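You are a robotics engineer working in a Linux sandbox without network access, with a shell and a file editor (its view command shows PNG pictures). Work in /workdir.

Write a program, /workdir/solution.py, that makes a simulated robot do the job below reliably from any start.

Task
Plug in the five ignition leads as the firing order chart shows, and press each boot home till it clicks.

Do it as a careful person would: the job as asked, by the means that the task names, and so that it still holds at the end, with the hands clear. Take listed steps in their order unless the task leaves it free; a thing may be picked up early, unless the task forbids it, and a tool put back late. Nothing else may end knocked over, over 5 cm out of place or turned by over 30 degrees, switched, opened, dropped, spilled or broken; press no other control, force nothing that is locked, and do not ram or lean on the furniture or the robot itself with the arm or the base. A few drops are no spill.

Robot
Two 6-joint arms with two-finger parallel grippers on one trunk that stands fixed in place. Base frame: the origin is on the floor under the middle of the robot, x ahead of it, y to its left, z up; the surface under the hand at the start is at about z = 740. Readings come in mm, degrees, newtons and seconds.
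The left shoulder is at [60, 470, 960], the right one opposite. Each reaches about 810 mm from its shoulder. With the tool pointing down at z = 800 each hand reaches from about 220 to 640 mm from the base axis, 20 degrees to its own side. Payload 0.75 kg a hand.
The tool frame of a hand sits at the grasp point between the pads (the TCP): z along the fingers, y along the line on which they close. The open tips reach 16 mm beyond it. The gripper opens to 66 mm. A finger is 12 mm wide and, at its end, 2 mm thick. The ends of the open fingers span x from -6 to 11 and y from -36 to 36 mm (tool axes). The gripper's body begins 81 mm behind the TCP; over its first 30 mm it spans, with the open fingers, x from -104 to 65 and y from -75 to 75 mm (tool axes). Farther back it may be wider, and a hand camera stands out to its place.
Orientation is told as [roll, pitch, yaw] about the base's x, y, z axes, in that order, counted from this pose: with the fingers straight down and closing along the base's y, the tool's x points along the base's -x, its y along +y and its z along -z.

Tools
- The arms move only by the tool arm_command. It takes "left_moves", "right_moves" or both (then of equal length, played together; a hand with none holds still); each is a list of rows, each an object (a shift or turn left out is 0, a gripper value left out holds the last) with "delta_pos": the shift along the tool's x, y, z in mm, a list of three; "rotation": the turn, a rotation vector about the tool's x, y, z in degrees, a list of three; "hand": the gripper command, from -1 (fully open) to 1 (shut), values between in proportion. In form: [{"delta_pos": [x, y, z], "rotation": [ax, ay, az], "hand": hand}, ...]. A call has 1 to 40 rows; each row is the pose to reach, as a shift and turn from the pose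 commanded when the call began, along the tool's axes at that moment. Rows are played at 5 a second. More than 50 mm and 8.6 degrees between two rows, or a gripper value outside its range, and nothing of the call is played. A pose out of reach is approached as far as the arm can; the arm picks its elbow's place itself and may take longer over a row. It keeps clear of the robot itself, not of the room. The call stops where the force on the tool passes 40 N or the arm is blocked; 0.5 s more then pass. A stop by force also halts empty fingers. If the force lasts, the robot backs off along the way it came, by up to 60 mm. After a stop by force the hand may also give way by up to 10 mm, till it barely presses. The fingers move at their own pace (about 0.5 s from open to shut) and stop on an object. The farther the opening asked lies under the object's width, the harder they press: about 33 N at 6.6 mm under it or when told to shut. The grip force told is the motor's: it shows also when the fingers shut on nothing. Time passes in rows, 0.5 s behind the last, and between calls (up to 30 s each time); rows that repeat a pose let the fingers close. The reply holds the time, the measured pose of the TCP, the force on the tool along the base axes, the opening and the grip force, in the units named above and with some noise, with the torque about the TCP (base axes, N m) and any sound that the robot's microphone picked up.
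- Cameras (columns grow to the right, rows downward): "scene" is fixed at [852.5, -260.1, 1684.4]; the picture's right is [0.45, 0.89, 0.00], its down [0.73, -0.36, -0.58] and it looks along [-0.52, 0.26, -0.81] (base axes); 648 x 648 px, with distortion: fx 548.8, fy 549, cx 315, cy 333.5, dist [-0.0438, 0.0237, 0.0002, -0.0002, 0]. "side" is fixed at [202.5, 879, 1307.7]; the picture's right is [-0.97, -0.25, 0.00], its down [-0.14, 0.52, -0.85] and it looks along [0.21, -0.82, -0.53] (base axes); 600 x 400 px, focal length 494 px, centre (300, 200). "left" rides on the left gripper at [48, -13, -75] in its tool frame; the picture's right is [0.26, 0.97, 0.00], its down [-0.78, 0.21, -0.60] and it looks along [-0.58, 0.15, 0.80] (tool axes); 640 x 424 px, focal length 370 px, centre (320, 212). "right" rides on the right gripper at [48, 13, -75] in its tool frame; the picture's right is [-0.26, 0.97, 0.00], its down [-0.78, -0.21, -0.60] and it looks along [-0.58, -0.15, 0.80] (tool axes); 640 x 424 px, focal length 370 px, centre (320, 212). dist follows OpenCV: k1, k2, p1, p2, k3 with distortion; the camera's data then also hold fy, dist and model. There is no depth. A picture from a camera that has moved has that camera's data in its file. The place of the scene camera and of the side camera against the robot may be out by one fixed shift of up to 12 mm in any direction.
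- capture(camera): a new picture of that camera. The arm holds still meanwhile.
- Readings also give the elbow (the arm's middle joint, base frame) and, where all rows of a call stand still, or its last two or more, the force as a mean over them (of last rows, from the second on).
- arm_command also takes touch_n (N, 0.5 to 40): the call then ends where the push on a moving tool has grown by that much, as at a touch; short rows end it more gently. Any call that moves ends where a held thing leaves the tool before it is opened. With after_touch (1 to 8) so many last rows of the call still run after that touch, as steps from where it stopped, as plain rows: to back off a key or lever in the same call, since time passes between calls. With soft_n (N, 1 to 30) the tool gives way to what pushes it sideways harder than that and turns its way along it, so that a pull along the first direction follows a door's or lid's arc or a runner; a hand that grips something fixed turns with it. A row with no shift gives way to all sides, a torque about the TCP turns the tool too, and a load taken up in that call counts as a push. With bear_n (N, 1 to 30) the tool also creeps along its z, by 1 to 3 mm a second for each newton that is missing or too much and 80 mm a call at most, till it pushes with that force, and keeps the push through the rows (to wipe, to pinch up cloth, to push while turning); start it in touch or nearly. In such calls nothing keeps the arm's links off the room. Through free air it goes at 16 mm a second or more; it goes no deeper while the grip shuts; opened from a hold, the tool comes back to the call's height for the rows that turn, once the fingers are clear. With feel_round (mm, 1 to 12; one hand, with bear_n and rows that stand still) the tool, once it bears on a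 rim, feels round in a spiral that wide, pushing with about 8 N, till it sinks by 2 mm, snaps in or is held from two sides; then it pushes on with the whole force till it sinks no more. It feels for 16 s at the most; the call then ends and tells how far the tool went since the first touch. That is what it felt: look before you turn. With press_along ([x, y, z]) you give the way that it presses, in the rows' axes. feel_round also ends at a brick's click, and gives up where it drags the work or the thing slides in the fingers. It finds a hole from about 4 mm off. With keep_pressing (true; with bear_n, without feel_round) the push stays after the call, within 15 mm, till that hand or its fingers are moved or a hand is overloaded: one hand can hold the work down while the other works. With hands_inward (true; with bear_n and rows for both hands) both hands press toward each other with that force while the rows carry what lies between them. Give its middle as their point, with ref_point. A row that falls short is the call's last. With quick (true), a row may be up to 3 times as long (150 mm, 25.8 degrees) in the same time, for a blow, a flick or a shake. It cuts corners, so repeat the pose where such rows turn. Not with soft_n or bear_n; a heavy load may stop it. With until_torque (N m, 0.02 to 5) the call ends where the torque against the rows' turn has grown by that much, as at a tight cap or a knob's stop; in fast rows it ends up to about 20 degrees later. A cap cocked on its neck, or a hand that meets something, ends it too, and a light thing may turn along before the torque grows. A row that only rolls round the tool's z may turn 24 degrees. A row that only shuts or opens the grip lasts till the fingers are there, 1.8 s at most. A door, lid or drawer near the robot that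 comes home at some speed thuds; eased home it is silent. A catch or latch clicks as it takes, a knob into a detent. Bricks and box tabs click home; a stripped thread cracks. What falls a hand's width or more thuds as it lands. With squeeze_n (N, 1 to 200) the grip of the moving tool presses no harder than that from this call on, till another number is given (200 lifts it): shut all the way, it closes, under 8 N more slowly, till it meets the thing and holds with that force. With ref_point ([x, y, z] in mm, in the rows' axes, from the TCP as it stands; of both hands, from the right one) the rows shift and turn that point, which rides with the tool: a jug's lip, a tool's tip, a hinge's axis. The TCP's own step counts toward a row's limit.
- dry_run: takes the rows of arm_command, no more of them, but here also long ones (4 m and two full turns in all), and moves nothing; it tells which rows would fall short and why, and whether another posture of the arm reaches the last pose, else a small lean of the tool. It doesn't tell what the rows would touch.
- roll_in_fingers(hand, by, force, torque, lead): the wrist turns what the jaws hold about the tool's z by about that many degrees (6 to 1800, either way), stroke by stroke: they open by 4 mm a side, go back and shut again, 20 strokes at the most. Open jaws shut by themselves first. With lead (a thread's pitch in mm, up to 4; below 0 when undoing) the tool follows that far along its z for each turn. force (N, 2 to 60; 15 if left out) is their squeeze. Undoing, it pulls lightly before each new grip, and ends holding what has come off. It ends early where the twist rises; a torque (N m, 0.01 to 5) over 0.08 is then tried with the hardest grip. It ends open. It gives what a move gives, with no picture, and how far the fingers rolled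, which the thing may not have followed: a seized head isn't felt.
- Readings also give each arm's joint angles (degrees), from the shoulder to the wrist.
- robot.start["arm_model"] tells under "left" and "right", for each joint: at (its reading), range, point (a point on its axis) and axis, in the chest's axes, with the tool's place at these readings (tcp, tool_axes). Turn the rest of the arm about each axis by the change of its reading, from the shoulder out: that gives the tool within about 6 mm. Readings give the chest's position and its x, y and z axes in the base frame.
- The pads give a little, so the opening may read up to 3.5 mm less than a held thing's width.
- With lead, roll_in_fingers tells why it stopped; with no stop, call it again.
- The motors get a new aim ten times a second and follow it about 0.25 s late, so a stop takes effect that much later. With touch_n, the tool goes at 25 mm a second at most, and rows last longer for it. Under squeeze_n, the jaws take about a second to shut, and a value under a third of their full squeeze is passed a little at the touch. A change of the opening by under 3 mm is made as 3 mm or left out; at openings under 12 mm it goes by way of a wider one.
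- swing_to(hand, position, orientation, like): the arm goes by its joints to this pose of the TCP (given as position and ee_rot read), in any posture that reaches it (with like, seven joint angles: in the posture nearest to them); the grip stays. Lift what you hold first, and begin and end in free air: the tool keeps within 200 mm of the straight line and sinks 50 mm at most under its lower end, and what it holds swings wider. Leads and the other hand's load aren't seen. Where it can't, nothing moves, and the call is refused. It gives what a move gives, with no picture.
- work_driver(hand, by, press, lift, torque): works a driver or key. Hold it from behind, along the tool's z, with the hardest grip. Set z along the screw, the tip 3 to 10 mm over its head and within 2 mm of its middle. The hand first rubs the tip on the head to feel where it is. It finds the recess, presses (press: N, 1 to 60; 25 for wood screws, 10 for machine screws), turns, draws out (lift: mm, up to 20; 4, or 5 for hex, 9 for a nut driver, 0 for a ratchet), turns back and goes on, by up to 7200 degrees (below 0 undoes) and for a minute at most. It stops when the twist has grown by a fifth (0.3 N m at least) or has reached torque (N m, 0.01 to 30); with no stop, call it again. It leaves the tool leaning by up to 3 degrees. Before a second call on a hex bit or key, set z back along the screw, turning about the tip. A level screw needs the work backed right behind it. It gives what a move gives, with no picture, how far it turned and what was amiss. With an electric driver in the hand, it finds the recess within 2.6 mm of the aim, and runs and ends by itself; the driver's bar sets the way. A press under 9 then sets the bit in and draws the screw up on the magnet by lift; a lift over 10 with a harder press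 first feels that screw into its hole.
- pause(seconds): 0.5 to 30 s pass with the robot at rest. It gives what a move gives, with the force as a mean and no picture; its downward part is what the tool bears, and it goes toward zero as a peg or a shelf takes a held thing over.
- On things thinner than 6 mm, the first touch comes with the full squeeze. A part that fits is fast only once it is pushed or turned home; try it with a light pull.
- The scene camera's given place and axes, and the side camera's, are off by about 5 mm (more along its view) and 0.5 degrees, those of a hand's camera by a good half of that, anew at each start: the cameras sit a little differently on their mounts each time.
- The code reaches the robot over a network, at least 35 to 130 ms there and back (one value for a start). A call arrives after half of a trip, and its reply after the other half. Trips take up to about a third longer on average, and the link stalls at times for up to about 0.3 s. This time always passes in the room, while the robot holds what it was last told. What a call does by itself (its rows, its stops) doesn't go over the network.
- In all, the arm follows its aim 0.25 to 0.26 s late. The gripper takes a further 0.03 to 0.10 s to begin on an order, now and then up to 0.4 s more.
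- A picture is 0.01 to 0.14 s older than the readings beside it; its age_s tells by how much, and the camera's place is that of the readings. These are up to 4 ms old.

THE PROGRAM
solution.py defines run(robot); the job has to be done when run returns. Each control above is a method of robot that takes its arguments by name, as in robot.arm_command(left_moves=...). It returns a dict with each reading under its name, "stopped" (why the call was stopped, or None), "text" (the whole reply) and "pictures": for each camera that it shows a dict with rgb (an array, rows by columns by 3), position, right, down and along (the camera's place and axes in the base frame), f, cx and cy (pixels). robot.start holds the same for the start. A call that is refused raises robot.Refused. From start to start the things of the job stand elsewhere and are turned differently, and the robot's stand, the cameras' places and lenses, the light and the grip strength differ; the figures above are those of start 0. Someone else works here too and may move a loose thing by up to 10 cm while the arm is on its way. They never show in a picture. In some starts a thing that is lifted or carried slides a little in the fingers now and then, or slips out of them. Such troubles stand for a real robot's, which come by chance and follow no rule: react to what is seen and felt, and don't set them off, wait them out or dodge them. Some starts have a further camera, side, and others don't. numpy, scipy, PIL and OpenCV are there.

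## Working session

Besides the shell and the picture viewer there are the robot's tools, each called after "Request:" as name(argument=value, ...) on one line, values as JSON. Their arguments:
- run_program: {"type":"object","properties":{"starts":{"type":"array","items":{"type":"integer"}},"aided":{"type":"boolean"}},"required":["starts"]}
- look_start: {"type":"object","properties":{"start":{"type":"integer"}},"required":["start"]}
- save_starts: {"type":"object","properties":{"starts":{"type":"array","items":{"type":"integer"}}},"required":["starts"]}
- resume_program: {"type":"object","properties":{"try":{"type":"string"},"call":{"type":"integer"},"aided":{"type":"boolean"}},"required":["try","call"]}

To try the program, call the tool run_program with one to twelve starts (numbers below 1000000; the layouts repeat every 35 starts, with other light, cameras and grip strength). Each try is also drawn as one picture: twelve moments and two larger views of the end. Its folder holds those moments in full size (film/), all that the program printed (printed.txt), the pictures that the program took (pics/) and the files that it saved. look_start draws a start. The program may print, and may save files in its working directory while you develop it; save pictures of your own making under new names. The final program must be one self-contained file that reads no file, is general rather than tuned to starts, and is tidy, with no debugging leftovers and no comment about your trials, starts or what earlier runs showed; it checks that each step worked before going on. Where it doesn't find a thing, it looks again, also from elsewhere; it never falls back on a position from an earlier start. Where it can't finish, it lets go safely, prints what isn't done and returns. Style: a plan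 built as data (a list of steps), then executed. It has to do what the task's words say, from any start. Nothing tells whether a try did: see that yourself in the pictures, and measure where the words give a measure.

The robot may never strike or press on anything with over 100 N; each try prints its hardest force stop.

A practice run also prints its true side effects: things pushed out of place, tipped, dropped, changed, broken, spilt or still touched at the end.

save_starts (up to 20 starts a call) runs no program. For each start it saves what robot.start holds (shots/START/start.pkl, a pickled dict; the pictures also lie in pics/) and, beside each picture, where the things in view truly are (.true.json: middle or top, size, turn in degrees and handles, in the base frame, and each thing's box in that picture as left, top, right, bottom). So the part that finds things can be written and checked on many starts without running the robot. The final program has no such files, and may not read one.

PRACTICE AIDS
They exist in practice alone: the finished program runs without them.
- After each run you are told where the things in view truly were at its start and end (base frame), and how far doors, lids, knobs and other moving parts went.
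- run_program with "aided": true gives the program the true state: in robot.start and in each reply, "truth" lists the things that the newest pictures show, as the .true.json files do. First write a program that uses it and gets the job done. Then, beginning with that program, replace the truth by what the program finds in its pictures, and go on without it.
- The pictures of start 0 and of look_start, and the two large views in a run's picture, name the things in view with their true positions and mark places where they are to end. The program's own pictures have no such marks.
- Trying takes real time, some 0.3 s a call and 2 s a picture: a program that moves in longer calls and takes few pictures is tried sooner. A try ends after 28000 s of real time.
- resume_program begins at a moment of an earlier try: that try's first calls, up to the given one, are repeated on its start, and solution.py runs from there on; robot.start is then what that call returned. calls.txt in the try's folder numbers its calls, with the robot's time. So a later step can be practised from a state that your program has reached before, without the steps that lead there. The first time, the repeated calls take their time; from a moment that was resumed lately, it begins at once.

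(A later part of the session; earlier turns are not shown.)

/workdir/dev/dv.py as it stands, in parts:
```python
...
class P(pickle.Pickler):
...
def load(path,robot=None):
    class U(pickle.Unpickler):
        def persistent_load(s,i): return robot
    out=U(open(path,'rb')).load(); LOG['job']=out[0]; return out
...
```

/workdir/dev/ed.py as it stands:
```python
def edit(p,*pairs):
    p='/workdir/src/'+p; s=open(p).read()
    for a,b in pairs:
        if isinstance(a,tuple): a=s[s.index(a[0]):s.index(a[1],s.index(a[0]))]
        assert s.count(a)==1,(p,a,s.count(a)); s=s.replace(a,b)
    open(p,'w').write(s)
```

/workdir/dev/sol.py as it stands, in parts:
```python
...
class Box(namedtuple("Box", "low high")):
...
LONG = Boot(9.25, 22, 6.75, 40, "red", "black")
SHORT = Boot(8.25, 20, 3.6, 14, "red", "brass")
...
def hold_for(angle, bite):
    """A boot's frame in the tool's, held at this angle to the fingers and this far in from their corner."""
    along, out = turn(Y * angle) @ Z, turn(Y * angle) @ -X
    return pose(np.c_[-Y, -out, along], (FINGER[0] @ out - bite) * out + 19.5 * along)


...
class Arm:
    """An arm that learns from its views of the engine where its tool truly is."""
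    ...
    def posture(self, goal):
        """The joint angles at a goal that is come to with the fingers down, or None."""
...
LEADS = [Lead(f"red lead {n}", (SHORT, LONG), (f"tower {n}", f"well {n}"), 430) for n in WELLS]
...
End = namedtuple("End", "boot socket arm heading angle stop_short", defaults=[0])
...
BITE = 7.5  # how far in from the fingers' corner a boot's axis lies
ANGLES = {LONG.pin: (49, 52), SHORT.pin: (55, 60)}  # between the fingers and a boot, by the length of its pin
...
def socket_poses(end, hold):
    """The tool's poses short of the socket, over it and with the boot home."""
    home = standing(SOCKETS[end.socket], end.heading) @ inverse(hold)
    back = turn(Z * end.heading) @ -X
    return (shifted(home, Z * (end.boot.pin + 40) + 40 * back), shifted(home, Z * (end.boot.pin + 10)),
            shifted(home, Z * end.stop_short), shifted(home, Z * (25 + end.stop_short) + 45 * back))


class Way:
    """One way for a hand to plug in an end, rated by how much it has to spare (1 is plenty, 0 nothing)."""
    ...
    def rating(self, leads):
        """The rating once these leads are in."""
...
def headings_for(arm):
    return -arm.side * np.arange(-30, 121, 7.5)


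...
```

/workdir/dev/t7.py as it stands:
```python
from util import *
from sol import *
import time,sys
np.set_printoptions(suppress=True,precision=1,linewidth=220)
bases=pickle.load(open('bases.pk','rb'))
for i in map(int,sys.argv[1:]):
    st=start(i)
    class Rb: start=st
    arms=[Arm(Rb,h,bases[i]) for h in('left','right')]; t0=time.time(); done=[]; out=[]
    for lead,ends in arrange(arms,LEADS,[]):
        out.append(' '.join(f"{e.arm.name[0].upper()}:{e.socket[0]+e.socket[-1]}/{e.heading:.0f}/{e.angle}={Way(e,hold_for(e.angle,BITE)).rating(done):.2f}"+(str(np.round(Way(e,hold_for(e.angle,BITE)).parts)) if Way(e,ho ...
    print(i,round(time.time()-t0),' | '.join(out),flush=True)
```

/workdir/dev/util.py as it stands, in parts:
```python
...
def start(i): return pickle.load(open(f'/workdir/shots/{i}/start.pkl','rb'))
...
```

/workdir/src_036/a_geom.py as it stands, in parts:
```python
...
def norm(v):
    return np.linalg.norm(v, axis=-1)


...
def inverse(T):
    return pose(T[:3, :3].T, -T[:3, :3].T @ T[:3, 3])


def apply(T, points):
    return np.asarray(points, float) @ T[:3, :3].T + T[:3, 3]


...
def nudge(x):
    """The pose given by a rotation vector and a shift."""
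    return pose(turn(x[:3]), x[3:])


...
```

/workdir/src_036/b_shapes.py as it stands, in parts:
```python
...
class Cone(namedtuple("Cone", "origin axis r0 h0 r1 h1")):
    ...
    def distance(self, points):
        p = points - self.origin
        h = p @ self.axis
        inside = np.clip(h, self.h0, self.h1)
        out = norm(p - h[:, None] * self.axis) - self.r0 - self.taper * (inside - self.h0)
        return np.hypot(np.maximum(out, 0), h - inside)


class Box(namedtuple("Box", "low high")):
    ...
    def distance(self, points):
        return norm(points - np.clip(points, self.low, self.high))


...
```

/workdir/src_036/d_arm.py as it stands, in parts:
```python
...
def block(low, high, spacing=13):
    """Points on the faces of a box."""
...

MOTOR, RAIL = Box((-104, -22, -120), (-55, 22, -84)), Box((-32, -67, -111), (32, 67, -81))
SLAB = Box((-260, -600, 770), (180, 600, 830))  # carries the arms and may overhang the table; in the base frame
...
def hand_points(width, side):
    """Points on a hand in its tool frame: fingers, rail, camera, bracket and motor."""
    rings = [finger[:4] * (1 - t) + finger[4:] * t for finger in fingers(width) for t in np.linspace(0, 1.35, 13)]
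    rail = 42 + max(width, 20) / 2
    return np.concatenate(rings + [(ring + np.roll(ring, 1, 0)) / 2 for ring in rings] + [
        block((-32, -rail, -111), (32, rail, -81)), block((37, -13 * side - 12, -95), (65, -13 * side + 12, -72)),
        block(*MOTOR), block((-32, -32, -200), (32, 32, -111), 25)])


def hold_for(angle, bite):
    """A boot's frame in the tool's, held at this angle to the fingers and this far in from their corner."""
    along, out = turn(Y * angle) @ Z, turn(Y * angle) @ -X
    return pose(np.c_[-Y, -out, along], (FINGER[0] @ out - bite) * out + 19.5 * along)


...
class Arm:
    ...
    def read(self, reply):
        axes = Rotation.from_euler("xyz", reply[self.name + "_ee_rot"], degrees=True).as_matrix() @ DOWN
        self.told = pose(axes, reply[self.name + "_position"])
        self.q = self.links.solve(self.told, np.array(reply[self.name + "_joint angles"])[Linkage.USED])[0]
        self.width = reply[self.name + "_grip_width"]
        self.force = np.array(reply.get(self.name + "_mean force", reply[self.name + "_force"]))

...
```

```bash
cd /workdir/dev; (python3 t7.py $(seq 0 17) > /tmp/plan_old_a.txt &) ; python3 t7.py $(seq 18 34) > /tmp/plan_old_b.txt; sleep 20; cat /tmp/plan_old_a.txt /tmp/plan_old_b.txt; python3 t21.py $(seq 0 34)
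```

```text
0 16 L:t3/15/55=0.89 R:w3/68/49=0.83 | L:t4/-0/55=0.87 R:w4/60/49=0.83 | R:cl/22/60=0.89 L:cr/-22/60=0.81 | R:t2/38/60=0.86 L:w2/-98/49=0.81 | R:t1/15/60=0.80 L:w1/-60/49=0.83
1 14 L:t3/-22/55=0.89 R:w3/60/49=0.83 | L:t4/-15/60=0.85 R:w4/52/49=0.83 | R:cl/22/60=0.89 L:cr/-22/60=0.81 | R:t2/38/60=0.86 L:w2/-75/49=0.76 | R:t1/15/60=0.80 L:w1/-60/49=0.83
2 15 L:t3/-22/55=0.89 R:w3/60/49=0.83 | L:t4/-15/60=0.85 R:w4/52/49=0.83 | R:cl/22/60=0.89 L:cr/-22/60=0.81 | R:t2/38/60=0.86 L:w2/-75/52=0.65 | R:t1/15/60=0.80 L:w1/-60/49=0.83
3 14 L:t3/15/55=0.89 R:w3/52/49=0.46[6. 9.] | L:t4/8/55=0.87 R:w4/60/49=0.83 | R:cl/75/60=0.89 L:cr/-22/60=0.81 | R:t1/52/55=0.25[ 4. 10.] L:w1/-52/49=0.83 | R:t2/38/60=0.85 L:w2/-82/49=0.13[22.  9.]
4 15 L:t3/15/55=0.89 R:w3/68/49=0.83 | L:t4/8/55=0.87 R:w4/68/49=0.83 | R:cl/30/60=0.89 L:cr/-22/60=0.81 | R:t2/38/60=0.86 L:w2/-98/49=0.81 | R:t1/30/60=0.75 L:w1/-60/49=0.83
5 15 L:t3/15/55=0.89 R:w3/68/49=0.83 | L:t4/8/55=0.87 R:w4/68/49=0.83 | R:cl/38/60=0.89 L:cr/-22/60=0.81 | R:t2/45/60=0.86 L:w2/-98/49=0.81 | R:t1/38/60=0.38[ 6. 10.] L:w1/-60/49=0.83
6 15 L:t3/15/55=0.89 R:w3/68/49=0.83 | L:t4/-8/55=0.86 R:w4/60/49=0.83 | R:cl/22/60=0.89 L:cr/-22/60=0.81 | R:t2/38/60=0.86 L:w2/-98/49=0.81 | R:t1/15/60=0.80 L:w1/-60/49=0.83
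7 15 L:t3/-22/55=0.89 R:w3/60/49=0.83 | L:t4/-15/60=0.85 R:w4/52/49=0.83 | R:cl/22/60=0.89 L:cr/-22/60=0.81 | R:t2/38/60=0.86 L:w2/-75/52=0.68 | R:t1/8/55=0.81 L:w1/-60/49=0.83
8 16 L:t3/15/55=0.89 R:w3/75/49=0.83 | L:t4/8/55=0.87 R:w4/68/49=0.83 | R:cl/22/60=0.89 L:cr/-22/55=0.81 | R:t2/45/55=0.83 L:w2/-98/49=0.81 | R:t1/38/55=0.52[22. 10.] L:w1/-75/49=0.83
9 14 L:t3/-22/55=0.89 R:w3/60/49=0.83 | L:t4/-15/60=0.85 R:w4/52/49=0.83 | R:cl/22/60=0.89 L:cr/-22/60=0.81 | R:t2/30/60=0.86 L:w2/-75/52=0.71 | R:t1/15/60=0.80 L:w1/-60/49=0.83
10 14 L:t3/15/55=0.89 R:w3/68/49=0.83 | L:t4/-15/60=0.85 R:w4/75/49=0.83 | R:cl/22/60=0.89 L:cr/-22/55=0.81 | R:t2/45/55=0.78 L:w2/-98/49=0.81 | R:t1/38/55=0.46[20. 10.] L:w1/-68/49=0.83
11 12 L:t3/-22/55=0.89 R:w3/60/49=0.83 | L:t4/-15/60=0.85 R:w4/52/49=0.83 | R:cl/22/60=0.89 L:cr/-22/60=0.81 | R:t2/38/60=0.86 L:w2/-75/49=0.76 | R:t1/8/55=0.81 L:w1/-60/49=0.83
12 10 L:t2/-22/55=0.89 R:w2/75/49=0.83 | L:t4/-75/60=0.84 R:w4/52/49=0.83 | L:t3/-75/55=0.89 R:w3/52/49=0.71 | R:cl/60/60=0.89 L:cr/-38/60=0.54[10. 10.] | R:t1/-8/60=0.83 L:w1/-68/49=0.83
13 11 L:t2/-22/55=0.89 R:w2/75/49=0.83 | L:t4/-75/60=0.84 R:w4/52/49=0.83 | L:t3/-68/60=0.89 R:w3/8/49=0.73 | R:cl/60/60=0.89 L:cr/-38/60=0.54[10. 10.] | R:t1/0/60=0.82 L:w1/-60/49=0.83
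14 11 L:t3/15/55=0.89 R:w3/68/49=0.83 | L:t4/-15/60=0.85 R:w4/60/49=0.83 | R:cl/22/60=0.89 L:cr/-22/60=0.81 | R:t2/45/60=0.86 L:w2/-98/49=0.81 | R:t1/15/60=0.80 L:w1/-68/49=0.83
15 11 L:t3/-0/55=0.89 R:w3/60/49=0.83 | L:t4/-15/60=0.85 R:w4/52/49=0.83 | R:cl/22/60=0.89 L:cr/-22/60=0.81 | R:t2/38/60=0.86 L:w2/-75/49=0.76 | R:t1/15/60=0.80 L:w1/-60/49=0.83
16 11 L:t3/15/55=0.89 R:w3/75/49=0.83 | L:t4/8/55=0.87 R:w4/68/49=0.83 | R:cl/22/60=0.89 L:cr/-22/60=0.81 | R:t2/38/55=0.86 L:w2/-98/49=0.81 | R:t1/30/55=0.62 L:w1/-75/49=0.83
17 10 L:t3/15/55=0.89 R:w3/68/49=0.83 | L:t4/8/55=0.87 R:w4/68/49=0.83 | R:cl/22/60=0.89 L:cr/-22/60=0.81 | R:t2/38/60=0.86 L:w2/-98/49=0.81 | R:t1/30/60=0.75 L:w1/-60/49=0.83
18 16 L:t3/8/55=0.89 R:w3/68/49=0.83 | L:t4/-15/60=0.85 R:w4/60/49=0.83 | R:cl/22/60=0.89 L:cr/-22/60=0.81 | R:t2/45/60=0.86 L:w2/-90/49=0.79 | R:t1/8/55=0.81 L:w1/-68/49=0.83
19 15 L:t3/15/55=0.89 R:w3/68/49=0.83 | L:t4/-0/55=0.87 R:w4/60/49=0.83 | R:cl/22/60=0.89 L:cr/-22/60=0.81 | R:t2/38/60=0.86 L:w2/-98/49=0.81 | R:t1/15/60=0.80 L:w1/-60/49=0.83
20 15 L:t3/15/55=0.89 R:w3/75/49=0.83 | L:t4/8/55=0.87 R:w4/75/49=0.83 | R:cl/22/60=0.89 L:cr/-22/55=0.81 | R:t2/45/55=0.84 L:w2/-98/49=0.81 | R:t1/38/55=0.50[23. 10.] L:w1/-75/49=0.83
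21 15 L:t3/15/55=0.89 R:w3/68/49=0.83 | L:t4/8/55=0.87 R:w4/68/49=0.83 | R:cl/22/60=0.89 L:cr/-22/60=0.81 | R:t2/38/60=0.86 L:w2/-98/49=0.81 | R:t1/22/60=0.79 L:w1/-60/49=0.83
22 15 L:t3/15/55=0.89 R:w3/68/49=0.83 | L:t4/8/55=0.87 R:w4/68/49=0.83 | R:cl/22/60=0.89 L:cr/-22/60=0.81 | R:t2/38/60=0.86 L:w2/-98/49=0.81 | R:t1/22/60=0.79 L:w1/-60/49=0.83
23 16 L:t3/8/55=0.89 R:w3/68/49=0.83 | L:t4/-15/60=0.85 R:w4/68/49=0.83 | R:cl/22/60=0.89 L:cr/-22/60=0.81 | R:t2/45/60=0.86 L:w2/-98/49=0.81 | R:t1/8/55=0.81 L:w1/-68/49=0.83
24 16 L:t3/15/55=0.89 R:w3/68/49=0.83 | L:t4/-0/55=0.87 R:w4/60/49=0.83 | R:cl/22/60=0.89 L:cr/-22/60=0.81 | R:t2/38/60=0.86 L:w2/-98/49=0.81 | R:t1/15/60=0.80 L:w1/-60/49=0.83
25 15 L:t3/-0/55=0.89 R:w3/60/49=0.83 | L:t4/-15/60=0.85 R:w4/52/49=0.83 | R:cl/22/60=0.89 L:cr/-22/60=0.81 | R:t2/38/60=0.86 L:w2/-75/49=0.76 | R:t1/15/60=0.80 L:w1/-60/49=0.83
26 15 L:t3/15/55=0.89 R:w3/60/49=0.83 | L:t4/-0/55=0.87 R:w4/60/49=0.83 | R:cl/22/60=0.89 L:cr/-22/60=0.81 | R:t2/38/60=0.86 L:w2/-90/49=0.79 | R:t1/15/60=0.80 L:w1/-60/49=0.83
27 14 L:t3/15/55=0.89 R:w3/60/49=0.83 | L:t4/-15/60=0.85 R:w4/60/49=0.83 | R:cl/22/60=0.89 L:cr/-22/60=0.81 | R:t2/38/60=0.86 L:w2/-82/49=0.77 | R:t1/15/60=0.80 L:w1/-60/49=0.83
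28 12 L:t3/15/55=0.89 R:w3/60/52=0.68 | L:t4/8/55=0.87 R:w4/60/49=0.83 | R:cl/75/60=0.89 L:cr/-22/60=0.81 | R:t2/38/60=0.86 L:w2/-98/49=0.81 | R:t1/38/60=0.25[ 4. 10.] L:w1/-52/49=0.83
29 11 L:t3/15/55=0.89 R:w3/60/52=0.69 | L:t4/8/55=0.87 R:w4/60/49=0.83 | R:cl/75/60=0.89 L:cr/-22/60=0.81 | R:t2/38/60=0.86 L:w2/-98/49=0.81 | R:t1/38/60=0.24[ 4. 10.] L:w1/-52/49=0.83
30 10 L:t3/15/55=0.89 R:w3/68/49=0.83 | L:t4/8/55=0.87 R:w4/60/49=0.83 | R:cl/30/60=0.89 L:cr/-22/60=0.81 | R:t2/38/60=0.86 L:w2/-98/49=0.81 | R:t1/30/60=0.70 L:w1/-60/49=0.83
31 11 L:t3/-15/55=0.89 R:w3/60/49=0.83 | L:t4/-15/60=0.85 R:w4/52/49=0.83 | R:cl/22/60=0.89 L:cr/-22/60=0.81 | R:t2/38/60=0.86 L:w2/-75/49=0.76 | R:t1/15/60=0.80 L:w1/-60/49=0.83
32 11 L:t3/15/55=0.89 R:w3/68/49=0.83 | L:t4/-0/55=0.87 R:w4/60/49=0.83 | R:cl/22/60=0.89 L:cr/-22/60=0.81 | R:t2/38/60=0.86 L:w2/-98/49=0.81 | R:t1/15/60=0.80 L:w1/-60/49=0.83
33 12 L:t3/-22/55=0.89 R:w3/60/49=0.83 | L:t4/-15/60=0.85 R:w4/68/49=0.83 | R:cl/22/60=0.89 L:cr/-22/60=0.81 | R:t2/38/60=0.86 L:w2/-82/49=0.77 | R:t1/-8/60=0.83 L:w1/-68/49=0.83
34 12 L:t3/15/55=0.89 R:w3/68/49=0.83 | L:t4/8/55=0.87 R:w4/60/49=0.83 | R:cl/22/60=0.89 L:cr/-22/60=0.81 | R:t2/38/60=0.86 L:w2/-98/49=0.81 | R:t1/15/60=0.80 L:w1/-60/49=0.83
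0 406 [225 229] L[55,20,2.8,22.0][11, 5] | [231 -85] L[55,-16,3.8,22.0][10, 3] R[55,-16,3.8,22.0][10, 3]
8 346 [201 157] L[75,20,2.8,22.0][4, 0] | [ 245 -154] R[62,-12,5,22.0][11, 4]
10 340 [206 220] L[90,20,2.8,22.0][8, 3] | [199 -94] L[80,-20,2.8,22.0][0, -4] R[90,-20,2.8,22.0][1, -3]
14 392 [296  80] L[55,0,7.5,28][30, 30] R[55,0,7.5,28][30, 26] | [ 244 -229] R[55,0,7.5,28][5, 6]
16 351 [266 119] L[67,0,7.5,28][10, 6] R[62,0,7.5,22.0][8, 3] | [ 206 -189] R[58,-20,2.8,22.0][8, 2]
19 397 [235 126] L[58,8,5,28][10, 3] R[55,8,5,28][10, 2] | [ 266 -186] R[55,0,7.5,28][6, 7]
20 336 [262 110] L- R- | [ 216 -201] R[55,-16,2.8,28][8, 2]
21 402 [280 169] L[55,0,7.5,28][16, 17] | [ 241 -142] L[55,-8,5,28][18, 10] R[55,-8,5,28][15, 9]
23 383 [239  22] L[67,8,5,28][13, 4] R[55,12,5,22.0][10, 4] | [ 241 -292] R[55,-12,5,22.0][10, 6]
33 391 [272 -20] L[75,0,7.5,28][23, 20] R[55,0,7.5,28][6, 7] | [ 221 -329] R[55,-16,3.8,22.0][10, 6]
```

```bash
cd /workdir/dev; python3 - <<'E'
from ed import edit
edit('d_arm.py',
("Box((-32, -67, -111), (32, 67, -81))","Box((-18, -75, -99), (18, 75, -73))"),
(('    rail = 42 + max','\n\ndef hold_for'),'''    return np.concatenate(rings + [(ring + np.roll(ring, 1, 0)) / 2 for ring in rings] + [
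        block(*RAIL, 9), block((18, -13 * side - 12, -95), (65, -13 * side + 12, -72)), block(*MOTOR),
        block((-32, -32, -200), (32, 32, -99), 25)])
'''))
E
sh build.sh; python3 - <<'E'
from dv import *
print(len(hand_points(28,1)))
S=pickle.load(open('dry.pk','rb')); sh=np.array([s[3] for s in S])
d=np.array([SLAB.distance(apply(T,hand_points(2*round(w/2),1 if h=='left' else -1))).min() for T,h,w,*_ in S])
r=np.array([SLAB.distance(apply(T,block(*RAIL,9))).min() for T,h,w,*_ in S])
b=np.array([SLAB.distance(apply(T,-123*Z)) for T,h,w,*_ in S])
print('ok',np.percentile(d[sh==0],[0,1,2,10]),np.percentile(r[sh==0],[0,1,2,10]),'short',np.percentile(d[sh>0],[50,90,98,100]))
for m in (8,5,2): g=np.minimum(d-m,b-82); print(m,(g[sh==0]<0).mean(),(g[sh>0]>0).mean())
E
(python3 t7.py $(seq 0 17) > /tmp/plan_new_a.txt &) ; python3 t7.py $(seq 18 34) > /tmp/plan_new_b.txt; sleep 25; cat /tmp/plan_new_a.txt /tmp/plan_new_b.txt; python3 t21.py $(seq 0 34)
```

```text
716
ok [0. 0. 0. 0.] [0. 0. 0. 0.] short [0.   0.   2.74 6.29]
8 0.6578947368421053 0.0
5 0.5095693779904307 0.0004452359750667854
2 0.2607655502392344 0.03294746215494212
0 13 L:t3/15/55=0.89 R:w3/75/49=0.83 | L:t4/-0/55=0.87 R:w4/60/49=0.83 | R:t2/8/55=0.89 L:w2/-98/49=0.79 | R:cl/38/60=0.89 L:cr/-38/60=0.54[14. 10.] | R:t1/15/60=0.80 L:w1/-75/49=0.83
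1 11 R:t2/0/55=0.89 L:w2/-75/52=0.79 | L:t3/-68/55=0.89 R:w3/60/49=0.83 | L:t4/-0/55=0.63 R:w4/52/49=0.83 | R:cl/60/60=0.89 L:cr/-38/60=0.54[10. 10.] | R:t1/15/60=0.80 L:w1/-75/49=0.83
2 11 R:t2/0/55=0.89 L:w2/-75/52=0.70 | L:t3/-68/55=0.89 R:w3/60/49=0.83 | L:t4/-0/55=0.63 R:w4/52/49=0.83 | R:cl/60/60=0.89 L:cr/-38/60=0.54[ 9. 10.] | R:t1/15/60=0.80 L:w1/-75/49=0.83
3 10 R:t2/38/55=0.89 L:w2/-82/49=0.83 | L:t3/-52/55=0.89 R:w3/52/49=0.46[6. 9.] | L:t4/-0/55=0.63 R:w4/60/49=0.83 | R:cl/75/60=0.89 L:cr/-52/60=0.54[14. 10.] | R:t1/45/55=0.06[ 1. 10.] L:w1/-75/49=0.83
4 11 L:t3/15/55=0.89 R:w3/75/49=0.83 | L:t4/8/55=0.87 R:w4/68/49=0.83 | R:cl/30/60=0.89 L:cr/-22/60=0.81 | R:t2/38/60=0.86 L:w2/-105/49=0.82 | R:t1/30/60=0.75 L:w1/-75/49=0.83
5 11 L:t3/15/55=0.89 R:w3/75/49=0.83 | L:t4/8/55=0.87 R:w4/68/49=0.83 | R:cl/38/60=0.89 L:cr/-22/60=0.81 | R:t2/38/60=0.86 L:w2/-105/49=0.82 | R:t1/38/60=0.38[ 6. 10.] L:w1/-75/49=0.83
6 12 L:t3/15/55=0.89 R:w3/75/49=0.83 | L:t4/-8/55=0.86 R:w4/60/49=0.83 | R:t2/0/55=0.89 L:w2/-98/49=0.79 | R:cl/60/60=0.89 L:cr/-38/60=0.54[17. 10.] | R:t1/15/60=0.80 L:w1/-75/49=0.83
7 11 R:t2/-8/55=0.89 L:w2/-75/52=0.74 | L:t3/-68/55=0.89 R:w3/60/49=0.83 | L:t4/-0/55=0.63 R:w4/52/49=0.83 | R:cl/60/60=0.89 L:cr/-38/60=0.54[10. 10.] | R:t1/8/55=0.81 L:w1/-75/49=0.83
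8 12 L:t3/15/55=0.89 R:w3/75/49=0.83 | L:t4/8/55=0.87 R:w4/68/49=0.83 | R:t2/45/55=0.86 L:w2/-105/49=0.82 | R:cl/38/60=0.89 L:cr/-38/60=0.54[13. 10.] | R:t1/38/55=0.52[22. 10.] L:w1/-75/49=0.83
9 11 R:t2/0/55=0.89 L:w2/-75/52=0.77 | L:t3/-68/55=0.89 R:w3/60/49=0.83 | L:t4/-0/55=0.63 R:w4/52/49=0.83 | R:cl/60/60=0.89 L:cr/-38/60=0.54[ 9. 10.] | R:t1/15/60=0.80 L:w1/-75/49=0.83
10 12 L:t3/15/55=0.89 R:w3/75/49=0.83 | L:t4/-15/60=0.85 R:w4/68/49=0.83 | R:t2/75/60=0.88 L:w2/-105/49=0.82 | R:cl/68/60=0.89 L:cr/-45/60=0.69 | R:t1/38/55=0.46[20. 10.] L:w1/-75/49=0.83
11 11 L:t3/-22/55=0.89 R:w3/60/49=0.83 | L:t4/-15/60=0.85 R:w4/52/49=0.83 | R:t2/-8/55=0.89 L:w2/-90/52=0.22[3. 9.] | R:cl/60/60=0.89 L:cr/-38/60=0.54[11. 10.] | R:t1/8/55=0.81 L:w1/-75/49=0.83
12 12 L:t2/-30/55=0.89 R:w2/90/49=0.83 | L:t3/-75/55=0.89 R:w3/60/49=0.83 | L:t4/-90/55=0.60 R:w4/52/49=0.83 | R:cl/60/60=0.89 L:cr/-38/60=0.54[10. 10.] | R:t1/-8/55=0.83 L:w1/-75/49=0.83
13 12 L:t2/-22/55=0.89 R:w2/90/49=0.83 | L:t3/-68/60=0.89 R:w3/60/49=0.83 | L:t4/-90/55=0.61 R:w4/52/49=0.83 | R:cl/60/60=0.89 L:cr/-38/60=0.54[10. 10.] | R:t1/0/60=0.82 L:w1/-82/49=0.83
14 13 L:t3/15/55=0.89 R:w3/75/49=0.83 | L:t4/-15/60=0.85 R:w4/60/49=0.83 | R:t2/0/55=0.89 L:w2/-98/49=0.79 | R:cl/60/60=0.89 L:cr/-45/60=0.68 | R:t1/15/60=0.80 L:w1/-75/49=0.83
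15 13 L:t3/-0/55=0.89 R:w3/60/49=0.83 | L:t4/-15/60=0.85 R:w4/52/49=0.83 | R:t2/0/55=0.89 L:w2/-90/52=0.29[4. 9.] | R:cl/60/60=0.89 L:cr/-38/60=0.54[10. 10.] | R:t1/15/60=0.80 L:w1/-75/49=0.83
16 13 L:t3/15/55=0.89 R:w3/75/49=0.83 | L:t4/8/55=0.87 R:w4/68/49=0.83 | R:t2/38/55=0.88 L:w2/-105/49=0.82 | R:cl/38/60=0.89 L:cr/-45/55=0.57[ 9. 10.] | R:t1/30/55=0.62 L:w1/-75/49=0.83
17 12 L:t3/15/55=0.89 R:w3/75/49=0.83 | L:t4/8/55=0.87 R:w4/68/49=0.83 | R:t2/22/55=0.89 L:w2/-105/49=0.82 | R:cl/38/60=0.89 L:cr/-38/55=0.52[ 9. 10.] | R:t1/30/60=0.75 L:w1/-75/49=0.83
18 13 L:t3/8/55=0.89 R:w3/68/49=0.83 | L:t4/-15/60=0.85 R:w4/60/49=0.83 | R:t2/-8/55=0.89 L:w2/-98/52=0.74 | R:cl/60/60=0.89 L:cr/-45/60=0.68 | R:t1/8/55=0.81 L:w1/-75/49=0.83
19 12 L:t3/15/55=0.89 R:w3/75/49=0.83 | L:t4/-0/55=0.87 R:w4/60/49=0.83 | R:t2/8/55=0.89 L:w2/-105/49=0.82 | R:cl/38/60=0.89 L:cr/-38/60=0.54[16. 10.] | R:t1/15/60=0.80 L:w1/-75/49=0.83
20 12 L:t3/15/55=0.89 R:w3/75/49=0.83 | L:t4/8/55=0.87 R:w4/75/49=0.83 | R:t2/45/55=0.87 L:w2/-105/49=0.82 | R:cl/38/60=0.89 L:cr/-38/60=0.54[11. 10.] | R:t1/38/55=0.50[23. 10.] L:w1/-75/49=0.83
21 11 L:t3/15/55=0.89 R:w3/75/49=0.83 | L:t4/8/55=0.87 R:w4/68/49=0.83 | R:t2/22/55=0.89 L:w2/-105/49=0.82 | R:cl/38/60=0.89 L:cr/-38/55=0.54[ 9. 10.] | R:t1/22/60=0.79 L:w1/-75/49=0.83
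22 12 L:t3/15/55=0.89 R:w3/75/49=0.83 | L:t4/8/55=0.87 R:w4/68/49=0.83 | R:t2/22/55=0.89 L:w2/-105/49=0.82 | R:cl/38/60=0.89 L:cr/-38/55=0.54[10. 10.] | R:t1/22/60=0.79 L:w1/-75/49=0.83
23 12 L:t3/8/55=0.89 R:w3/68/49=0.83 | L:t4/-15/60=0.85 R:w4/68/49=0.83 | R:t2/-8/55=0.89 L:w2/-98/49=0.79 | R:cl/60/60=0.89 L:cr/-45/60=0.69 | R:t1/8/55=0.81 L:w1/-75/49=0.83
24 12 L:t3/15/55=0.89 R:w3/75/49=0.83 | L:t4/-0/55=0.87 R:w4/60/49=0.83 | R:t2/8/55=0.89 L:w2/-105/49=0.82 | R:cl/38/60=0.89 L:cr/-38/60=0.54[17. 10.] | R:t1/15/60=0.80 L:w1/-75/49=0.83
25 11 L:t3/-0/55=0.89 R:w3/60/49=0.83 | L:t4/-15/60=0.85 R:w4/52/49=0.83 | R:t2/0/55=0.89 L:w2/-90/52=0.33[5. 9.] | R:cl/60/60=0.89 L:cr/-38/60=0.54[11. 10.] | R:t1/15/60=0.80 L:w1/-75/49=0.83
26 11 L:t3/15/55=0.89 R:w3/75/49=0.83 | L:t4/-0/55=0.87 R:w4/60/49=0.83 | R:t2/15/55=0.89 L:w2/-90/49=0.76 | R:cl/60/60=0.89 L:cr/-38/60=0.54[12. 10.] | R:t1/15/60=0.80 L:w1/-75/49=0.83
27 11 L:t3/15/55=0.89 R:w3/75/49=0.83 | L:t4/-15/60=0.85 R:w4/60/49=0.83 | R:t2/15/55=0.89 L:w2/-90/52=0.67 | R:cl/60/60=0.89 L:cr/-38/60=0.54[12. 10.] | R:t1/15/60=0.80 L:w1/-75/49=0.83
28 10 L:t3/15/60=0.89 R:w3/68/52=0.59[8. 9.] | L:t4/8/55=0.87 R:w4/60/49=0.83 | R:cl/75/60=0.89 L:cr/-22/60=0.81 | R:t2/38/60=0.86 L:w2/-98/49=0.79 | R:t1/38/60=0.25[ 4. 10.] L:w1/-75/49=0.83
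29 10 L:t3/15/60=0.89 R:w3/68/52=0.56[8. 9.] | L:t4/8/55=0.87 R:w4/60/49=0.83 | R:cl/75/60=0.89 L:cr/-22/60=0.81 | R:t2/38/60=0.86 L:w2/-98/49=0.79 | R:t1/38/60=0.24[ 4. 10.] L:w1/-75/49=0.83
30 11 L:t3/15/55=0.89 R:w3/75/49=0.83 | L:t4/8/55=0.87 R:w4/60/49=0.83 | R:cl/30/60=0.89 L:cr/-22/60=0.81 | R:t2/38/60=0.86 L:w2/-98/49=0.79 | R:t1/30/60=0.70 L:w1/-75/49=0.83
31 12 L:t3/-15/55=0.89 R:w3/60/49=0.83 | L:t4/-15/60=0.85 R:w4/52/49=0.83 | R:t2/0/55=0.89 L:w2/-90/52=0.29[4. 9.] | R:cl/60/60=0.89 L:cr/-38/60=0.54[11. 10.] | R:t1/15/60=0.80 L:w1/-75/49=0.83
32 13 L:t3/15/55=0.89 R:w3/75/49=0.83 | L:t4/-0/55=0.87 R:w4/60/49=0.83 | R:t2/8/55=0.89 L:w2/-105/49=0.82 | R:cl/38/60=0.89 L:cr/-38/60=0.54[15. 10.] | R:t1/15/60=0.80 L:w1/-75/49=0.83
33 13 L:t3/-22/55=0.89 R:w3/60/49=0.83 | L:t4/-15/60=0.85 R:w4/68/49=0.83 | R:t2/-8/55=0.89 L:w2/-90/52=0.62 | R:cl/60/60=0.89 L:cr/-45/60=0.57[ 9. 10.] | R:t1/-8/60=0.83 L:w1/-82/49=0.83
34 13 L:t3/15/55=0.89 R:w3/75/49=0.83 | L:t4/8/55=0.87 R:w4/60/49=0.83 | R:t2/15/55=0.89 L:w2/-105/49=0.82 | R:cl/38/60=0.89 L:cr/-38/60=0.54[13. 10.] | R:t1/15/60=0.80 L:w1/-75/49=0.83
0 406 [225 229] L[67,20,2.8,22.0][12, 6] | [231 -85] L[67,-16,3.8,22.0][14, 4] R[67,-16,3.8,22.0][12, 3]
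8 346 [201 157] L[90,20,2.8,22.0][4, 0] | [ 245 -154] R[75,-12,5,22.0][10, 4]
10 340 [206 220] L[90,20,2.8,22.0][8, 3] | [199 -94] L[80,-20,2.8,22.0][0, -4] R[90,-20,2.8,22.0][1, -3]
14 392 [296  80] L[58,-8,5,28][12, 15] R[58,-8,5,28][13, 15] | [ 244 -229] R[55,-12,5,22.0][10, 6]
16 351 [266 119] L- R- | [ 206 -189] R[67,-20,2.8,22.0][9, 3]
19 397 [235 126] L[62,16,3.8,22.0][10, 2] R[62,16,3.8,22.0][15, 4] | [ 266 -186] R[55,-8,5,28][8, 4]
20 336 [262 110] L- R- | [ 216 -201] R[62,-20,2.8,22.0][9, 2]
21 402 [280 169] L[55,0,7.5,28][9, 11] | [ 241 -142] L[55,-16,3.8,22.0][14, 6] R[55,-16,3.8,22.0][11, 5]
23 383 [239  22] L[80,8,5,28][13, 3] R[80,8,5,28][11, 2] | [ 241 -292] R[55,-20,2.8,22.0][8, 3]
33 391 [272 -20] L[75,0,7.5,28][7, 5] R[67,0,7.5,28][3, 3] | [ 221 -329] R[62,-20,2.8,22.0][7, 3]
```

```bash
cd /workdir/dev; cat > t28.py <<'E'
from dv import *
import glob
RP=block(*RAIL,2)
def sd(P,B):
    q=np.maximum(np.array(B.low)-P,P-np.array(B.high)); return norm(np.maximum(q,0))+np.minimum(q.max(1),0)
for d in sorted(glob.glob('/workdir/runs/03[3-6]_*')):
    try:
        R=rec.load(d); st=sorted(glob.glob(d+'/st/s*.st'),key=lambda p:int(p.split('/s')[-1][:-3]))[-1]; job,=load(st)
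    except Exception as e: continue
    for arm in job.arms:
        out=[]
        for n,(c,kw,r) in enumerate(R):
            if c=='arm_command' and arm.name+'_moves' in kw and r[arm.name+'_position'][0]<330 and r[arm.name+'_position'][2]<900:
                arm.read(r); P=apply(arm.tool,RP); g=sd(P,arm.slab); k=g.argmin()
                if g[k]<4: out.append((round(g[k],1),n,RP[k].round(),apply(inverse(nudge(arm.errors[12:])@arm.base),P[k]).round(),arm.force,r[arm.name+'_torque']))
        for o in sorted(out,key=lambda o:o[0])[:3]: print(d[-11:],arm.name,*o)
E
python3 t28.py
```

```text
034_start43 right 1.4 1021 [-18.  73. -73.] [179. -95. 831.] [-1.33 -2.47  0.42] [0.03, -0.11, 0.01]
034_start43 right 1.5 1020 [-18.  73. -73.] [179. -95. 832.] [-1.3 -5.   2.8] [-0.12, 0.02, 0.15]
034_start43 right 1.9 470 [-18.  73. -73.] [180. -95. 832.] [1.04 0.58 2.97] [-0.08, 0.09, 0.06]
034_start51 right 2.1 381 [-18.  63. -73.] [ 180. -125.  836.] [ 0.9  1.8 -2.3] [0.09, 0.05, 0.03]
034_start51 right 3.1 382 [-18.  63. -73.] [ 181. -124.  837.] [ 1.3  2.6 -1.7] [0.02, 0.07, 0.0]
034_start51 right 3.1 383 [-18.  63. -73.] [ 181. -124.  837.] [ 0.55  1.8  -0.42] [0.08, -0.14, 0.0]
034_start55 right 2.3 423 [-18.  57. -73.] [ 182. -142.  835.] [-1.4 -3.  -0.3] [0.12, -0.1, 0.13]
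034_start55 right 2.5 422 [-18.  57. -73.] [ 182. -143.  835.] [ 0.2 -0.7  0.5] [-0.02, 0.05, 0.03]
034_start55 right 2.5 424 [-18.  55. -73.] [ 183. -142.  835.] [-0.66 -1.97 -0.04] [0.02, -0.05, 0.03]
035_start43 right 3.8 229 [-18.  69. -73.] [181. -99. 833.] [1.9 1.5 2.5] [-0.06, 0.11, 0.01]
035_start43 right 3.8 264 [-18.  69. -73.] [ 180. -103.  834.] [0.8 1.2 3.2] [-0.08, 0.05, 0.09]
035_start51 left 2.1 2091 [-18. -75. -82.] [181.  77. 831.] [ 2.9 -2.   3.8] [0.1, 0.18, 0.0]
035_start51 left 2.2 334 [-18. -75. -84.] [181.  83. 830.] [ 1.37 -0.84  3.26] [0.08, 0.2, 0.04]
035_start51 left 2.2 335 [-18. -75. -84.] [181.  83. 830.] [ 3.8 -2.7  1.3] [-0.14, 0.23, -0.02]
035_start51 right 2.7 438 [-18.  65. -73.] [ 181. -115.  837.] [-2.24 -4.92  2.35] [-0.03, 0.0, 0.13]
035_start51 right 3.5 1604 [-18.  69. -73.] [ 182. -117.  837.] [0.53 1.5  2.13] [-0.1, -0.03, 0.01]
035_start51 right 3.7 1603 [-18.  69. -73.] [ 182. -117.  837.] [0.4 1.  2.9] [-0.2, -0.02, 0.02]
035_start55 right 3.4 251 [-18.  57. -73.] [ 183. -136.  836.] [2.02 1.96 1.95] [-0.09, 0.11, 0.08]
035_start55 right 3.6 419 [-18.  59. -73.] [ 182. -134.  836.] [ 0.21 -1.47  2.53] [0.08, -0.09, 0.11]
036_start43 right -0.9 219 [-18.  75. -73.] [ 178. -100.  829.] [ 1.7  4.  -1.6] [-0.07, 0.0, 0.14]
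036_start43 right -0.3 221 [-18.  75. -73.] [ 178. -101.  830.] [-0.1 -0.1 -0.6] [0.07, 0.04, -0.01]
036_start43 right -0.2 222 [-18.  75. -73.] [ 178. -101.  830.] [ 1.41  3.1  -0.34] [-0.08, 0.12, -0.04]
036_start49 right 3.1 217 [  3.  75. -73.] [ 184. -169.  833.] [ 1.65  3.05 -0.07] [-0.08, 0.02, -0.04]
036_start49 right 3.4 216 [  3.  75. -73.] [ 184. -170.  833.] [ 0.3  0.9 -1. ] [-0.15, 0.01, 0.0]
036_start51 left 1.7 230 [-18. -75. -82.] [181.  81. 830.] [-1.4  2.6 12.6] [0.1, 0.84, 0.15]
036_start51 left 1.9 229 [-18. -75. -80.] [181.  82. 830.] [-3.   8.5 11.9] [-0.31, 0.49, -0.07]
036_start51 left 2.2 232 [-18. -75. -88.] [181.  79. 830.] [ 2.74 -3.44  4.88] [0.08, 0.46, 0.06]
036_start55 right 2.0 265 [-18.  69. -73.] [ 183. -131.  834.] [-2.7 -3.5 -0.3] [0.11, -0.06, 0.06]
036_start55 right 3.5 270 [-18.  69. -73.] [ 183. -129.  836.] [ 2.8  3.9 -1.5] [-0.16, 0.0, -0.04]
036_start55 right 3.5 271 [-18.  69. -73.] [ 183. -129.  836.] [2.05 4.1  0.04] [-0.07, -0.03, -0.03]
```

```bash
cd /workdir/dev; python3 - <<'E'
from dv import *
S=pickle.load(open('dry.pk','rb')); sh=np.array([s[3] for s in S])
b=np.array([SLAB.distance(apply(T,-123*Z)) for T,h,w,*_ in S])
for name,f in (('|y|<55',lambda P:P[np.abs(P[:,1])<55]),('fingers',lambda P:P[P[:,2]>-70]),('norail',lambda P:P[RAIL.distance(P)>0])):
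    d=np.array([SLAB.distance(apply(T,f(hand_points(2*round(w/2),1 if h=='left' else -1)))).min() for T,h,w,*_ in S])
    for m,r in ((8,82),(5,82),(8,80),(5,80)): g=np.minimum(d-m,b-r); print(name,m,r,(g[sh==0]<0).mean().round(3),(g[sh>0]>0).mean().round(4))
import sol030
E
python3 - <<'E'
from util import *
from sol import *
np.set_printoptions(suppress=True,precision=1,linewidth=220)
bases=pickle.load(open('bases.pk','rb'))
for i in (3,15):
    class Rb: start=start(i)
    arms=[Arm(Rb,h,bases[i]) for h in('left','right')]; print(i,inverse(bases[i])[:3,3])
    for boot,socket,arm,L in ((SHORT,'tower 1',arms[1],[[2,3,4],[1,2,3,4]]),(LONG,'well 2',arms[0],[[2,3],[2,3,4],[0,2,3,4]]),(LONG,'well 2',arms[1],[[],[3],[2,3]])):
      for h in headings_for(arm):
        for a in ANGLES[boot.pin]:
            w=Way(End(boot,socket,arm,h,a),hold_for(a,BITE))
            if w.spare>-1:
                r=[round(w.rating([LEADS[k] for k in l]),2) for l in L]
                if max(r)>0: print(socket,arm.name,h,a,np.round(w.parts),r, arm.posture(socket_poses(w.end,hold_for(a,BITE))[2]))
E
```

```text
|y|<55 8 82 0.139 0.0895
|y|<55 5 82 0.108 0.0904
|y|<55 8 80 0.132 0.1527
|y|<55 5 80 0.1 0.1563
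fingers 8 82 0.134 0.0895
fingers 5 82 0.108 0.0904
fingers 8 80 0.127 0.1527
fingers 5 80 0.1 0.1563
norail 8 82 0.16 0.0699
norail 5 82 0.115 0.0899
norail 8 80 0.153 0.1006
norail 5 80 0.108 0.1541
3 [458.3 165.  740. ]
tower 1 right 45.0 55 [ 1. 10.] [np.float64(0.09), np.float64(0.06)] [ 65.   66.7  33.8 -32.8  30.3  40.5]
tower 1 right 45.0 60 [ 4. 10.] [np.float64(0.24), np.float64(0.06)] [ 65.3  64.3  41.5 -48.4  23.1  56.2]
tower 1 right 52.5 55 [ 4. 10.] [np.float64(0.25), np.float64(-0.2)] [ 62.9  64.2  38.8 -20.3  23.8  24.4]
tower 1 right 52.5 60 [ 1. 10.] [np.float64(0.09), np.float64(-0.2)] [ 63.   62.3  45.6 -35.1  15.2  39.1]
tower 1 right 60.0 55 [ 3. 10.] [np.float64(0.19), np.float64(-0.2)] [60.7 63.5 40.3 -0.4 21.3  0.4]
tower 1 right 67.5 55 [ 4. 10.] [np.float64(0.18), np.float64(-0.2)] [ 58.5  64.2  38.9  19.8  23.6 -23.8]
tower 1 right 67.5 60 [ 1. 10.] [np.float64(0.06), np.float64(-0.2)] [ 58.3  62.2  45.7  34.3  15.  -38.3]
well 2 left -82.5 52 [21.  9.] [np.float64(0.14), np.float64(0.14), np.float64(-0.09)] [  18.    46.7   76.6   65.3   51.1 -105.5]
well 2 left -90.0 49 [18.  9.] [np.float64(0.76), np.float64(0.76), np.float64(-0.13)] [  17.8   49.9   68.4   57.    58.6 -101.9]
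well 2 left -90.0 52 [18.  9.] [np.float64(0.73), np.float64(0.73), np.float64(-0.2)] [  17.1   50.4   69.2   60.9   59.2 -105.3]
well 2 left -97.5 49 [14.  9.] [np.float64(0.79), np.float64(0.79), np.float64(-0.15)] [  17.3   54.1   59.8   53.7   67.  -102.5]
well 2 left -97.5 52 [13.  9.] [np.float64(0.76), np.float64(0.76), np.float64(-0.2)] [  16.6   54.7   60.4   57.1   67.6 -105.2]
well 2 left -105.0 49 [9. 9.] [np.float64(0.61), np.float64(0.61), np.float64(-0.2)] [  17.1   59.4   49.3   50.9   76.  -102.8]
well 2 left -105.0 52 [8. 9.] [np.float64(0.56), np.float64(0.56), np.float64(-0.2)] [  16.4   60.1   49.4   54.    76.7 -104.6]
15 [449.2  19.  740. ]
tower 1 right -15.0 55 [ 2. 10.] [np.float64(0.1), np.float64(0.1)] [ 70.6  66.5  34.2 -55.9  80.4  96.3]
tower 1 right -15.0 60 [ 0. 10.] [np.float64(0.03), np.float64(0.03)] [ 71.6  67.6  34.9 -61.1  80.9  99.2]
tower 1 right -7.5 55 [ 9. 10.] [np.float64(0.64), np.float64(0.62)] [ 70.3  58.6  50.  -58.6  69.7  99. ]
tower 1 right -7.5 60 [ 8. 10.] [np.float64(0.58), np.float64(0.56)] [ 71.3  59.5  51.2 -64.3  70.5 103.2]
tower 1 right 0.0 55 [15. 10.] [np.float64(0.84), np.float64(0.82)] [ 69.7  53.2  60.9 -62.   60.5 100.1]
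tower 1 right 0.0 60 [14. 10.] [np.float64(0.84), np.float64(0.82)] [ 70.6  54.   62.4 -68.5  61.4 105.6]
tower 1 right 7.5 55 [19. 10.] [np.float64(0.84), np.float64(0.81)] [ 68.7  49.   69.4 -66.1  51.7 100.7]
tower 1 right 7.5 60 [18. 10.] [np.float64(0.84), np.float64(0.81)] [ 69.6  49.7  71.2 -73.8  52.9 107.8]
tower 1 right 15.0 55 [23. 10.] [np.float64(0.84), np.float64(0.8)] [ 67.3  45.5  76.4 -71.   43.3 101.3]
tower 1 right 15.0 60 [22. 10.] [np.float64(0.84), np.float64(0.8)] [ 68.2  46.1  78.5 -80.3  44.7 110.3]
tower 1 right 22.5 55 [25. 10.] [np.float64(0.84), np.float64(0.79)] [ 65.6  42.7  82.  -76.7  35.1 102.2]
tower 1 right 22.5 60 [25. 10.] [np.float64(0.84), np.float64(0.79)] [ 66.4  43.3  84.3 -88.4  37.  113.7]
tower 1 right 30.0 55 [18. 10.] [np.float64(0.78), np.float64(0.72)] [ 63.5  40.5  86.5 -83.8  27.1 103.9]
tower 1 right 30.0 60 [20. 10.] [np.float64(0.81), np.float64(0.75)] [ 64.2  41.   89.  -98.8  29.5 118.9]
tower 1 right 37.5 55 [10. 10.] [np.float64(0.68), np.float64(0.52)] [ 61.1  38.8  89.8 -93.2  19.3 107.5]
tower 1 right 37.5 60 [13. 10.] [np.float64(0.75), np.float64(0.52)] [  61.6   39.3   92.4 -113.1   22.7  127.5]
tower 1 right 45.0 55 [ 2. 10.] [np.float64(0.14), np.float64(0.06)] [  58.5   37.7   91.9 -108.8   11.7  117. ]
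tower 1 right 45.0 60 [ 6. 10.] [np.float64(0.39), np.float64(0.06)] [  58.8   38.2   94.6 -134.6   17.   142.9]
tower 1 right 52.5 60 [ 2. 10.] [np.float64(0.11), np.float64(-0.2)] [  55.8   37.7   95.6 -167.4   13.6  169.4]
tower 1 right 60.0 60 [ 3. 10.] [np.float64(0.17), np.float64(-0.2)] [  52.8   37.9   95.4  154.4   14.4 -158.7]
tower 1 right 67.5 55 [ 5. 10.] [np.float64(0.18), np.float64(-0.2)] [  50.2   38.1   91.3  102.    14.4 -112.5]
tower 1 right 67.5 60 [ 8. 10.] [np.float64(0.16), np.float64(-0.2)] [  49.8   38.6   94.   125.8   18.8 -136.4]
well 2 left -82.5 52 [10.  9.] [np.float64(0.14), np.float64(0.14), np.float64(-0.09)] [ 32.5  58.4  52.9  57.1  46.  -83.4]
well 2 left -90.0 49 [4. 9.] [np.float64(0.25), np.float64(0.25), np.float64(-0.13)] [ 31.9  64.2  39.4  49.7  57.2 -79.2]
well 2 left -90.0 52 [4. 9.] [np.float64(0.29), np.float64(0.29), np.float64(-0.2)] [ 31.3  63.7  42.2  54.5  55.9 -83.7]
well 2 right 15.0 49 [14.  9.] [np.float64(0.83), np.float64(-0.2), np.float64(-0.2)] [ 51.2  54.1  59.9 -51.7  34.7  71.9]
well 2 right 15.0 52 [14.  5.] [np.float64(0.32), np.float64(-0.2), np.float64(-0.2)] [ 51.7  53.7  62.4 -59.7  33.1  79.8]
well 2 right 22.5 49 [16.  9.] [np.float64(0.83), np.float64(-0.2), np.float64(-0.2)] [ 49.4  51.7  64.7 -49.8  26.6  65. ]
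well 2 right 22.5 52 [15.  9.] [np.float64(0.76), np.float64(-0.2), np.float64(-0.2)] [ 49.7  51.3  67.3 -60.2  24.6  75.4]
well 2 right 30.0 49 [8. 9.] [np.float64(0.6), np.float64(-0.2), np.float64(-0.2)] [ 47.3  50.1  67.9 -43.1  19.3  53. ]
well 2 right 30.0 52 [7. 8.] [np.float64(0.49), np.float64(-0.2), np.float64(-0.2)] [ 47.6  49.7  70.5 -57.   16.5  67. ]
well 2 right 37.5 49 [1. 9.] [np.float64(0.07), np.float64(-0.11), np.float64(-0.11)] [ 45.2  49.2  69.7 -25.5  13.7  29.9]
well 2 right 52.5 49 [4. 9.] [np.float64(0.27), np.float64(0.09), np.float64(0.08)] [ 40.7  49.5  69.1  34.6  15.7 -41.4]
well 2 right 52.5 52 [2. 8.] [np.float64(0.13), np.float64(0.06), np.float64(0.05)] [ 40.5  49.1  71.7  50.5  12.2 -57.3]
well 2 right 60.0 49 [12.  9.] [np.float64(0.83), np.float64(0.36), np.float64(-0.04)] [ 38.5  50.7  66.8  46.7  22.2 -59. ]
well 2 right 60.0 52 [10.  6.] [np.float64(0.46), np.float64(0.35), np.float64(-0.01)] [ 38.3  50.3  69.3  59.1  19.8 -71.4]
well 2 right 67.5 49 [15.  9.] [np.float64(0.83), np.float64(0.74), np.float64(-0.2)] [ 36.6  52.6  62.9  51.   29.9 -68.4]
well 2 right 67.5 52 [16.  9.] [np.float64(0.79), np.float64(0.71), np.float64(-0.2)] [ 36.2  52.2  65.5  60.3  28.1 -77.6]
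well 2 right 75.0 49 [13.  9.] [np.float64(0.83), np.float64(0.74), np.float64(-0.2)] [ 34.8  55.3  57.4  51.8  38.2 -73.9]
well 2 right 75.0 52 [13.  9.] [np.float64(0.79), np.float64(0.71), np.float64(-0.2)] [ 34.3  54.9  59.9  59.   36.7 -81. ]
well 2 right 82.5 49 [9. 9.] [np.float64(0.63), np.float64(0.57), np.float64(0.12)] [ 33.3  59.1  49.8  51.   47.2 -77.3]
well 2 right 82.5 52 [9. 9.] [np.float64(0.67), np.float64(0.6), np.float64(-0.09)] [ 32.8  58.7  52.3  56.8  45.8 -82.8]
well 2 right 90.0 49 [3. 9.] [np.float64(0.24), np.float64(0.01), np.float64(-0.13)] [ 32.1  64.6  38.7  49.4  57.2 -78.6]
well 2 right 90.0 52 [4. 9.] [np.float64(0.28), np.float64(-0.15), np.float64(-0.2)] [ 31.5  64.   41.5  54.2  55.8 -83.1]
```

```bash
cd /workdir/dev; python3 - <<'E'
from dv import *
S=pickle.load(open('dry.pk','rb')); sh=np.array([s[3] for s in S]); W=np.array([s[2] for s in S])
b=np.array([SLAB.distance(apply(T,-123*Z)) for T,h,w,*_ in S])
old=lambda w:block((-32,-42-max(w,20)/2,-111),(32,42+max(w,20)/2,-81))
for name,f in (('old',lambda P,w:np.r_[P[P[:,2]>-70],old(w)]),('fingers',lambda P,w:P[P[:,2]>-70]),('|y|<55',lambda P,w:P[np.abs(P[:,1])<55]),('all',lambda P,w:P)):
    d=np.array([SLAB.distance(apply(T,f(hand_points(2*round(w/2),1 if h=='left' else -1),w))).min() for T,h,w,*_ in S])
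    for m,r in ((8,82),):
        g=np.minimum(d-m,b-r)
        for sel in (W<40,W>=40): print(name,m,r,sel.sum(),(g[sel&(sh==0)]<0).mean().round(3),(g[sel&(sh>0)]>0).mean().round(4),(sel&(sh>0)).sum())
E
```

```text
old 8 82 115 0.118 0.0 39
old 8 82 2549 0.699 0.0 2207
fingers 8 82 115 0.053 0.1026 39
fingers 8 82 2549 0.152 0.0893 2207
|y|<55 8 82 115 0.053 0.1026 39
|y|<55 8 82 2549 0.158 0.0893 2207
all 8 82 115 0.395 0.0 39
all 8 82 2549 0.716 0.0 2207
```

```bash
cd /workdir/dev; python3 - <<'E'
from dv import *
S=pickle.load(open('dry.pk','rb')); sh=np.array([s[3] for s in S]); W=np.array([s[2] for s in S])
b=np.array([SLAB.distance(apply(T,-123*Z)) for T,h,w,*_ in S])
D=[(lambda P:(lambda d:(d[P[:,2]>-70].min(),d[P[:,2]<=-70].min()))(SLAB.distance(apply(T,P))))(hand_points(2*round(w/2),1 if h=='left' else -1)) for T,h,w,*_ in S]; D=np.array(D)
for mf,mr in ((8,8),(8,4),(8,2),(8,.5),(5,5),(4,4),(3,3),(2,2)):
    g=np.minimum(np.minimum(D[:,0]-mf,D[:,1]-mr),b-82)
    print(mf,mr,[((g[sel&(sh==0)]<0).mean().round(3),(g[sel&(sh>0)]>0).mean().round(4)) for sel in (W<40,W>=40)])
E
```

```text
8 8 [(np.float64(0.395), np.float64(0.0)), (np.float64(0.716), np.float64(0.0))]
8 4 [(np.float64(0.105), np.float64(0.0)), (np.float64(0.526), np.float64(0.0))]
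8 2 [(np.float64(0.079), np.float64(0.1026)), (np.float64(0.363), np.float64(0.0091))]
8 0.5 [(np.float64(0.079), np.float64(0.1026)), (np.float64(0.319), np.float64(0.0285))]
5 5 [(np.float64(0.132), np.float64(0.0)), (np.float64(0.594), np.float64(0.0005))]
4 4 [(np.float64(0.105), np.float64(0.0)), (np.float64(0.468), np.float64(0.0018))]
3 3 [(np.float64(0.079), np.float64(0.0256)), (np.float64(0.389), np.float64(0.014))]
2 2 [(np.float64(0.079), np.float64(0.1026)), (np.float64(0.301), np.float64(0.0317))]
```

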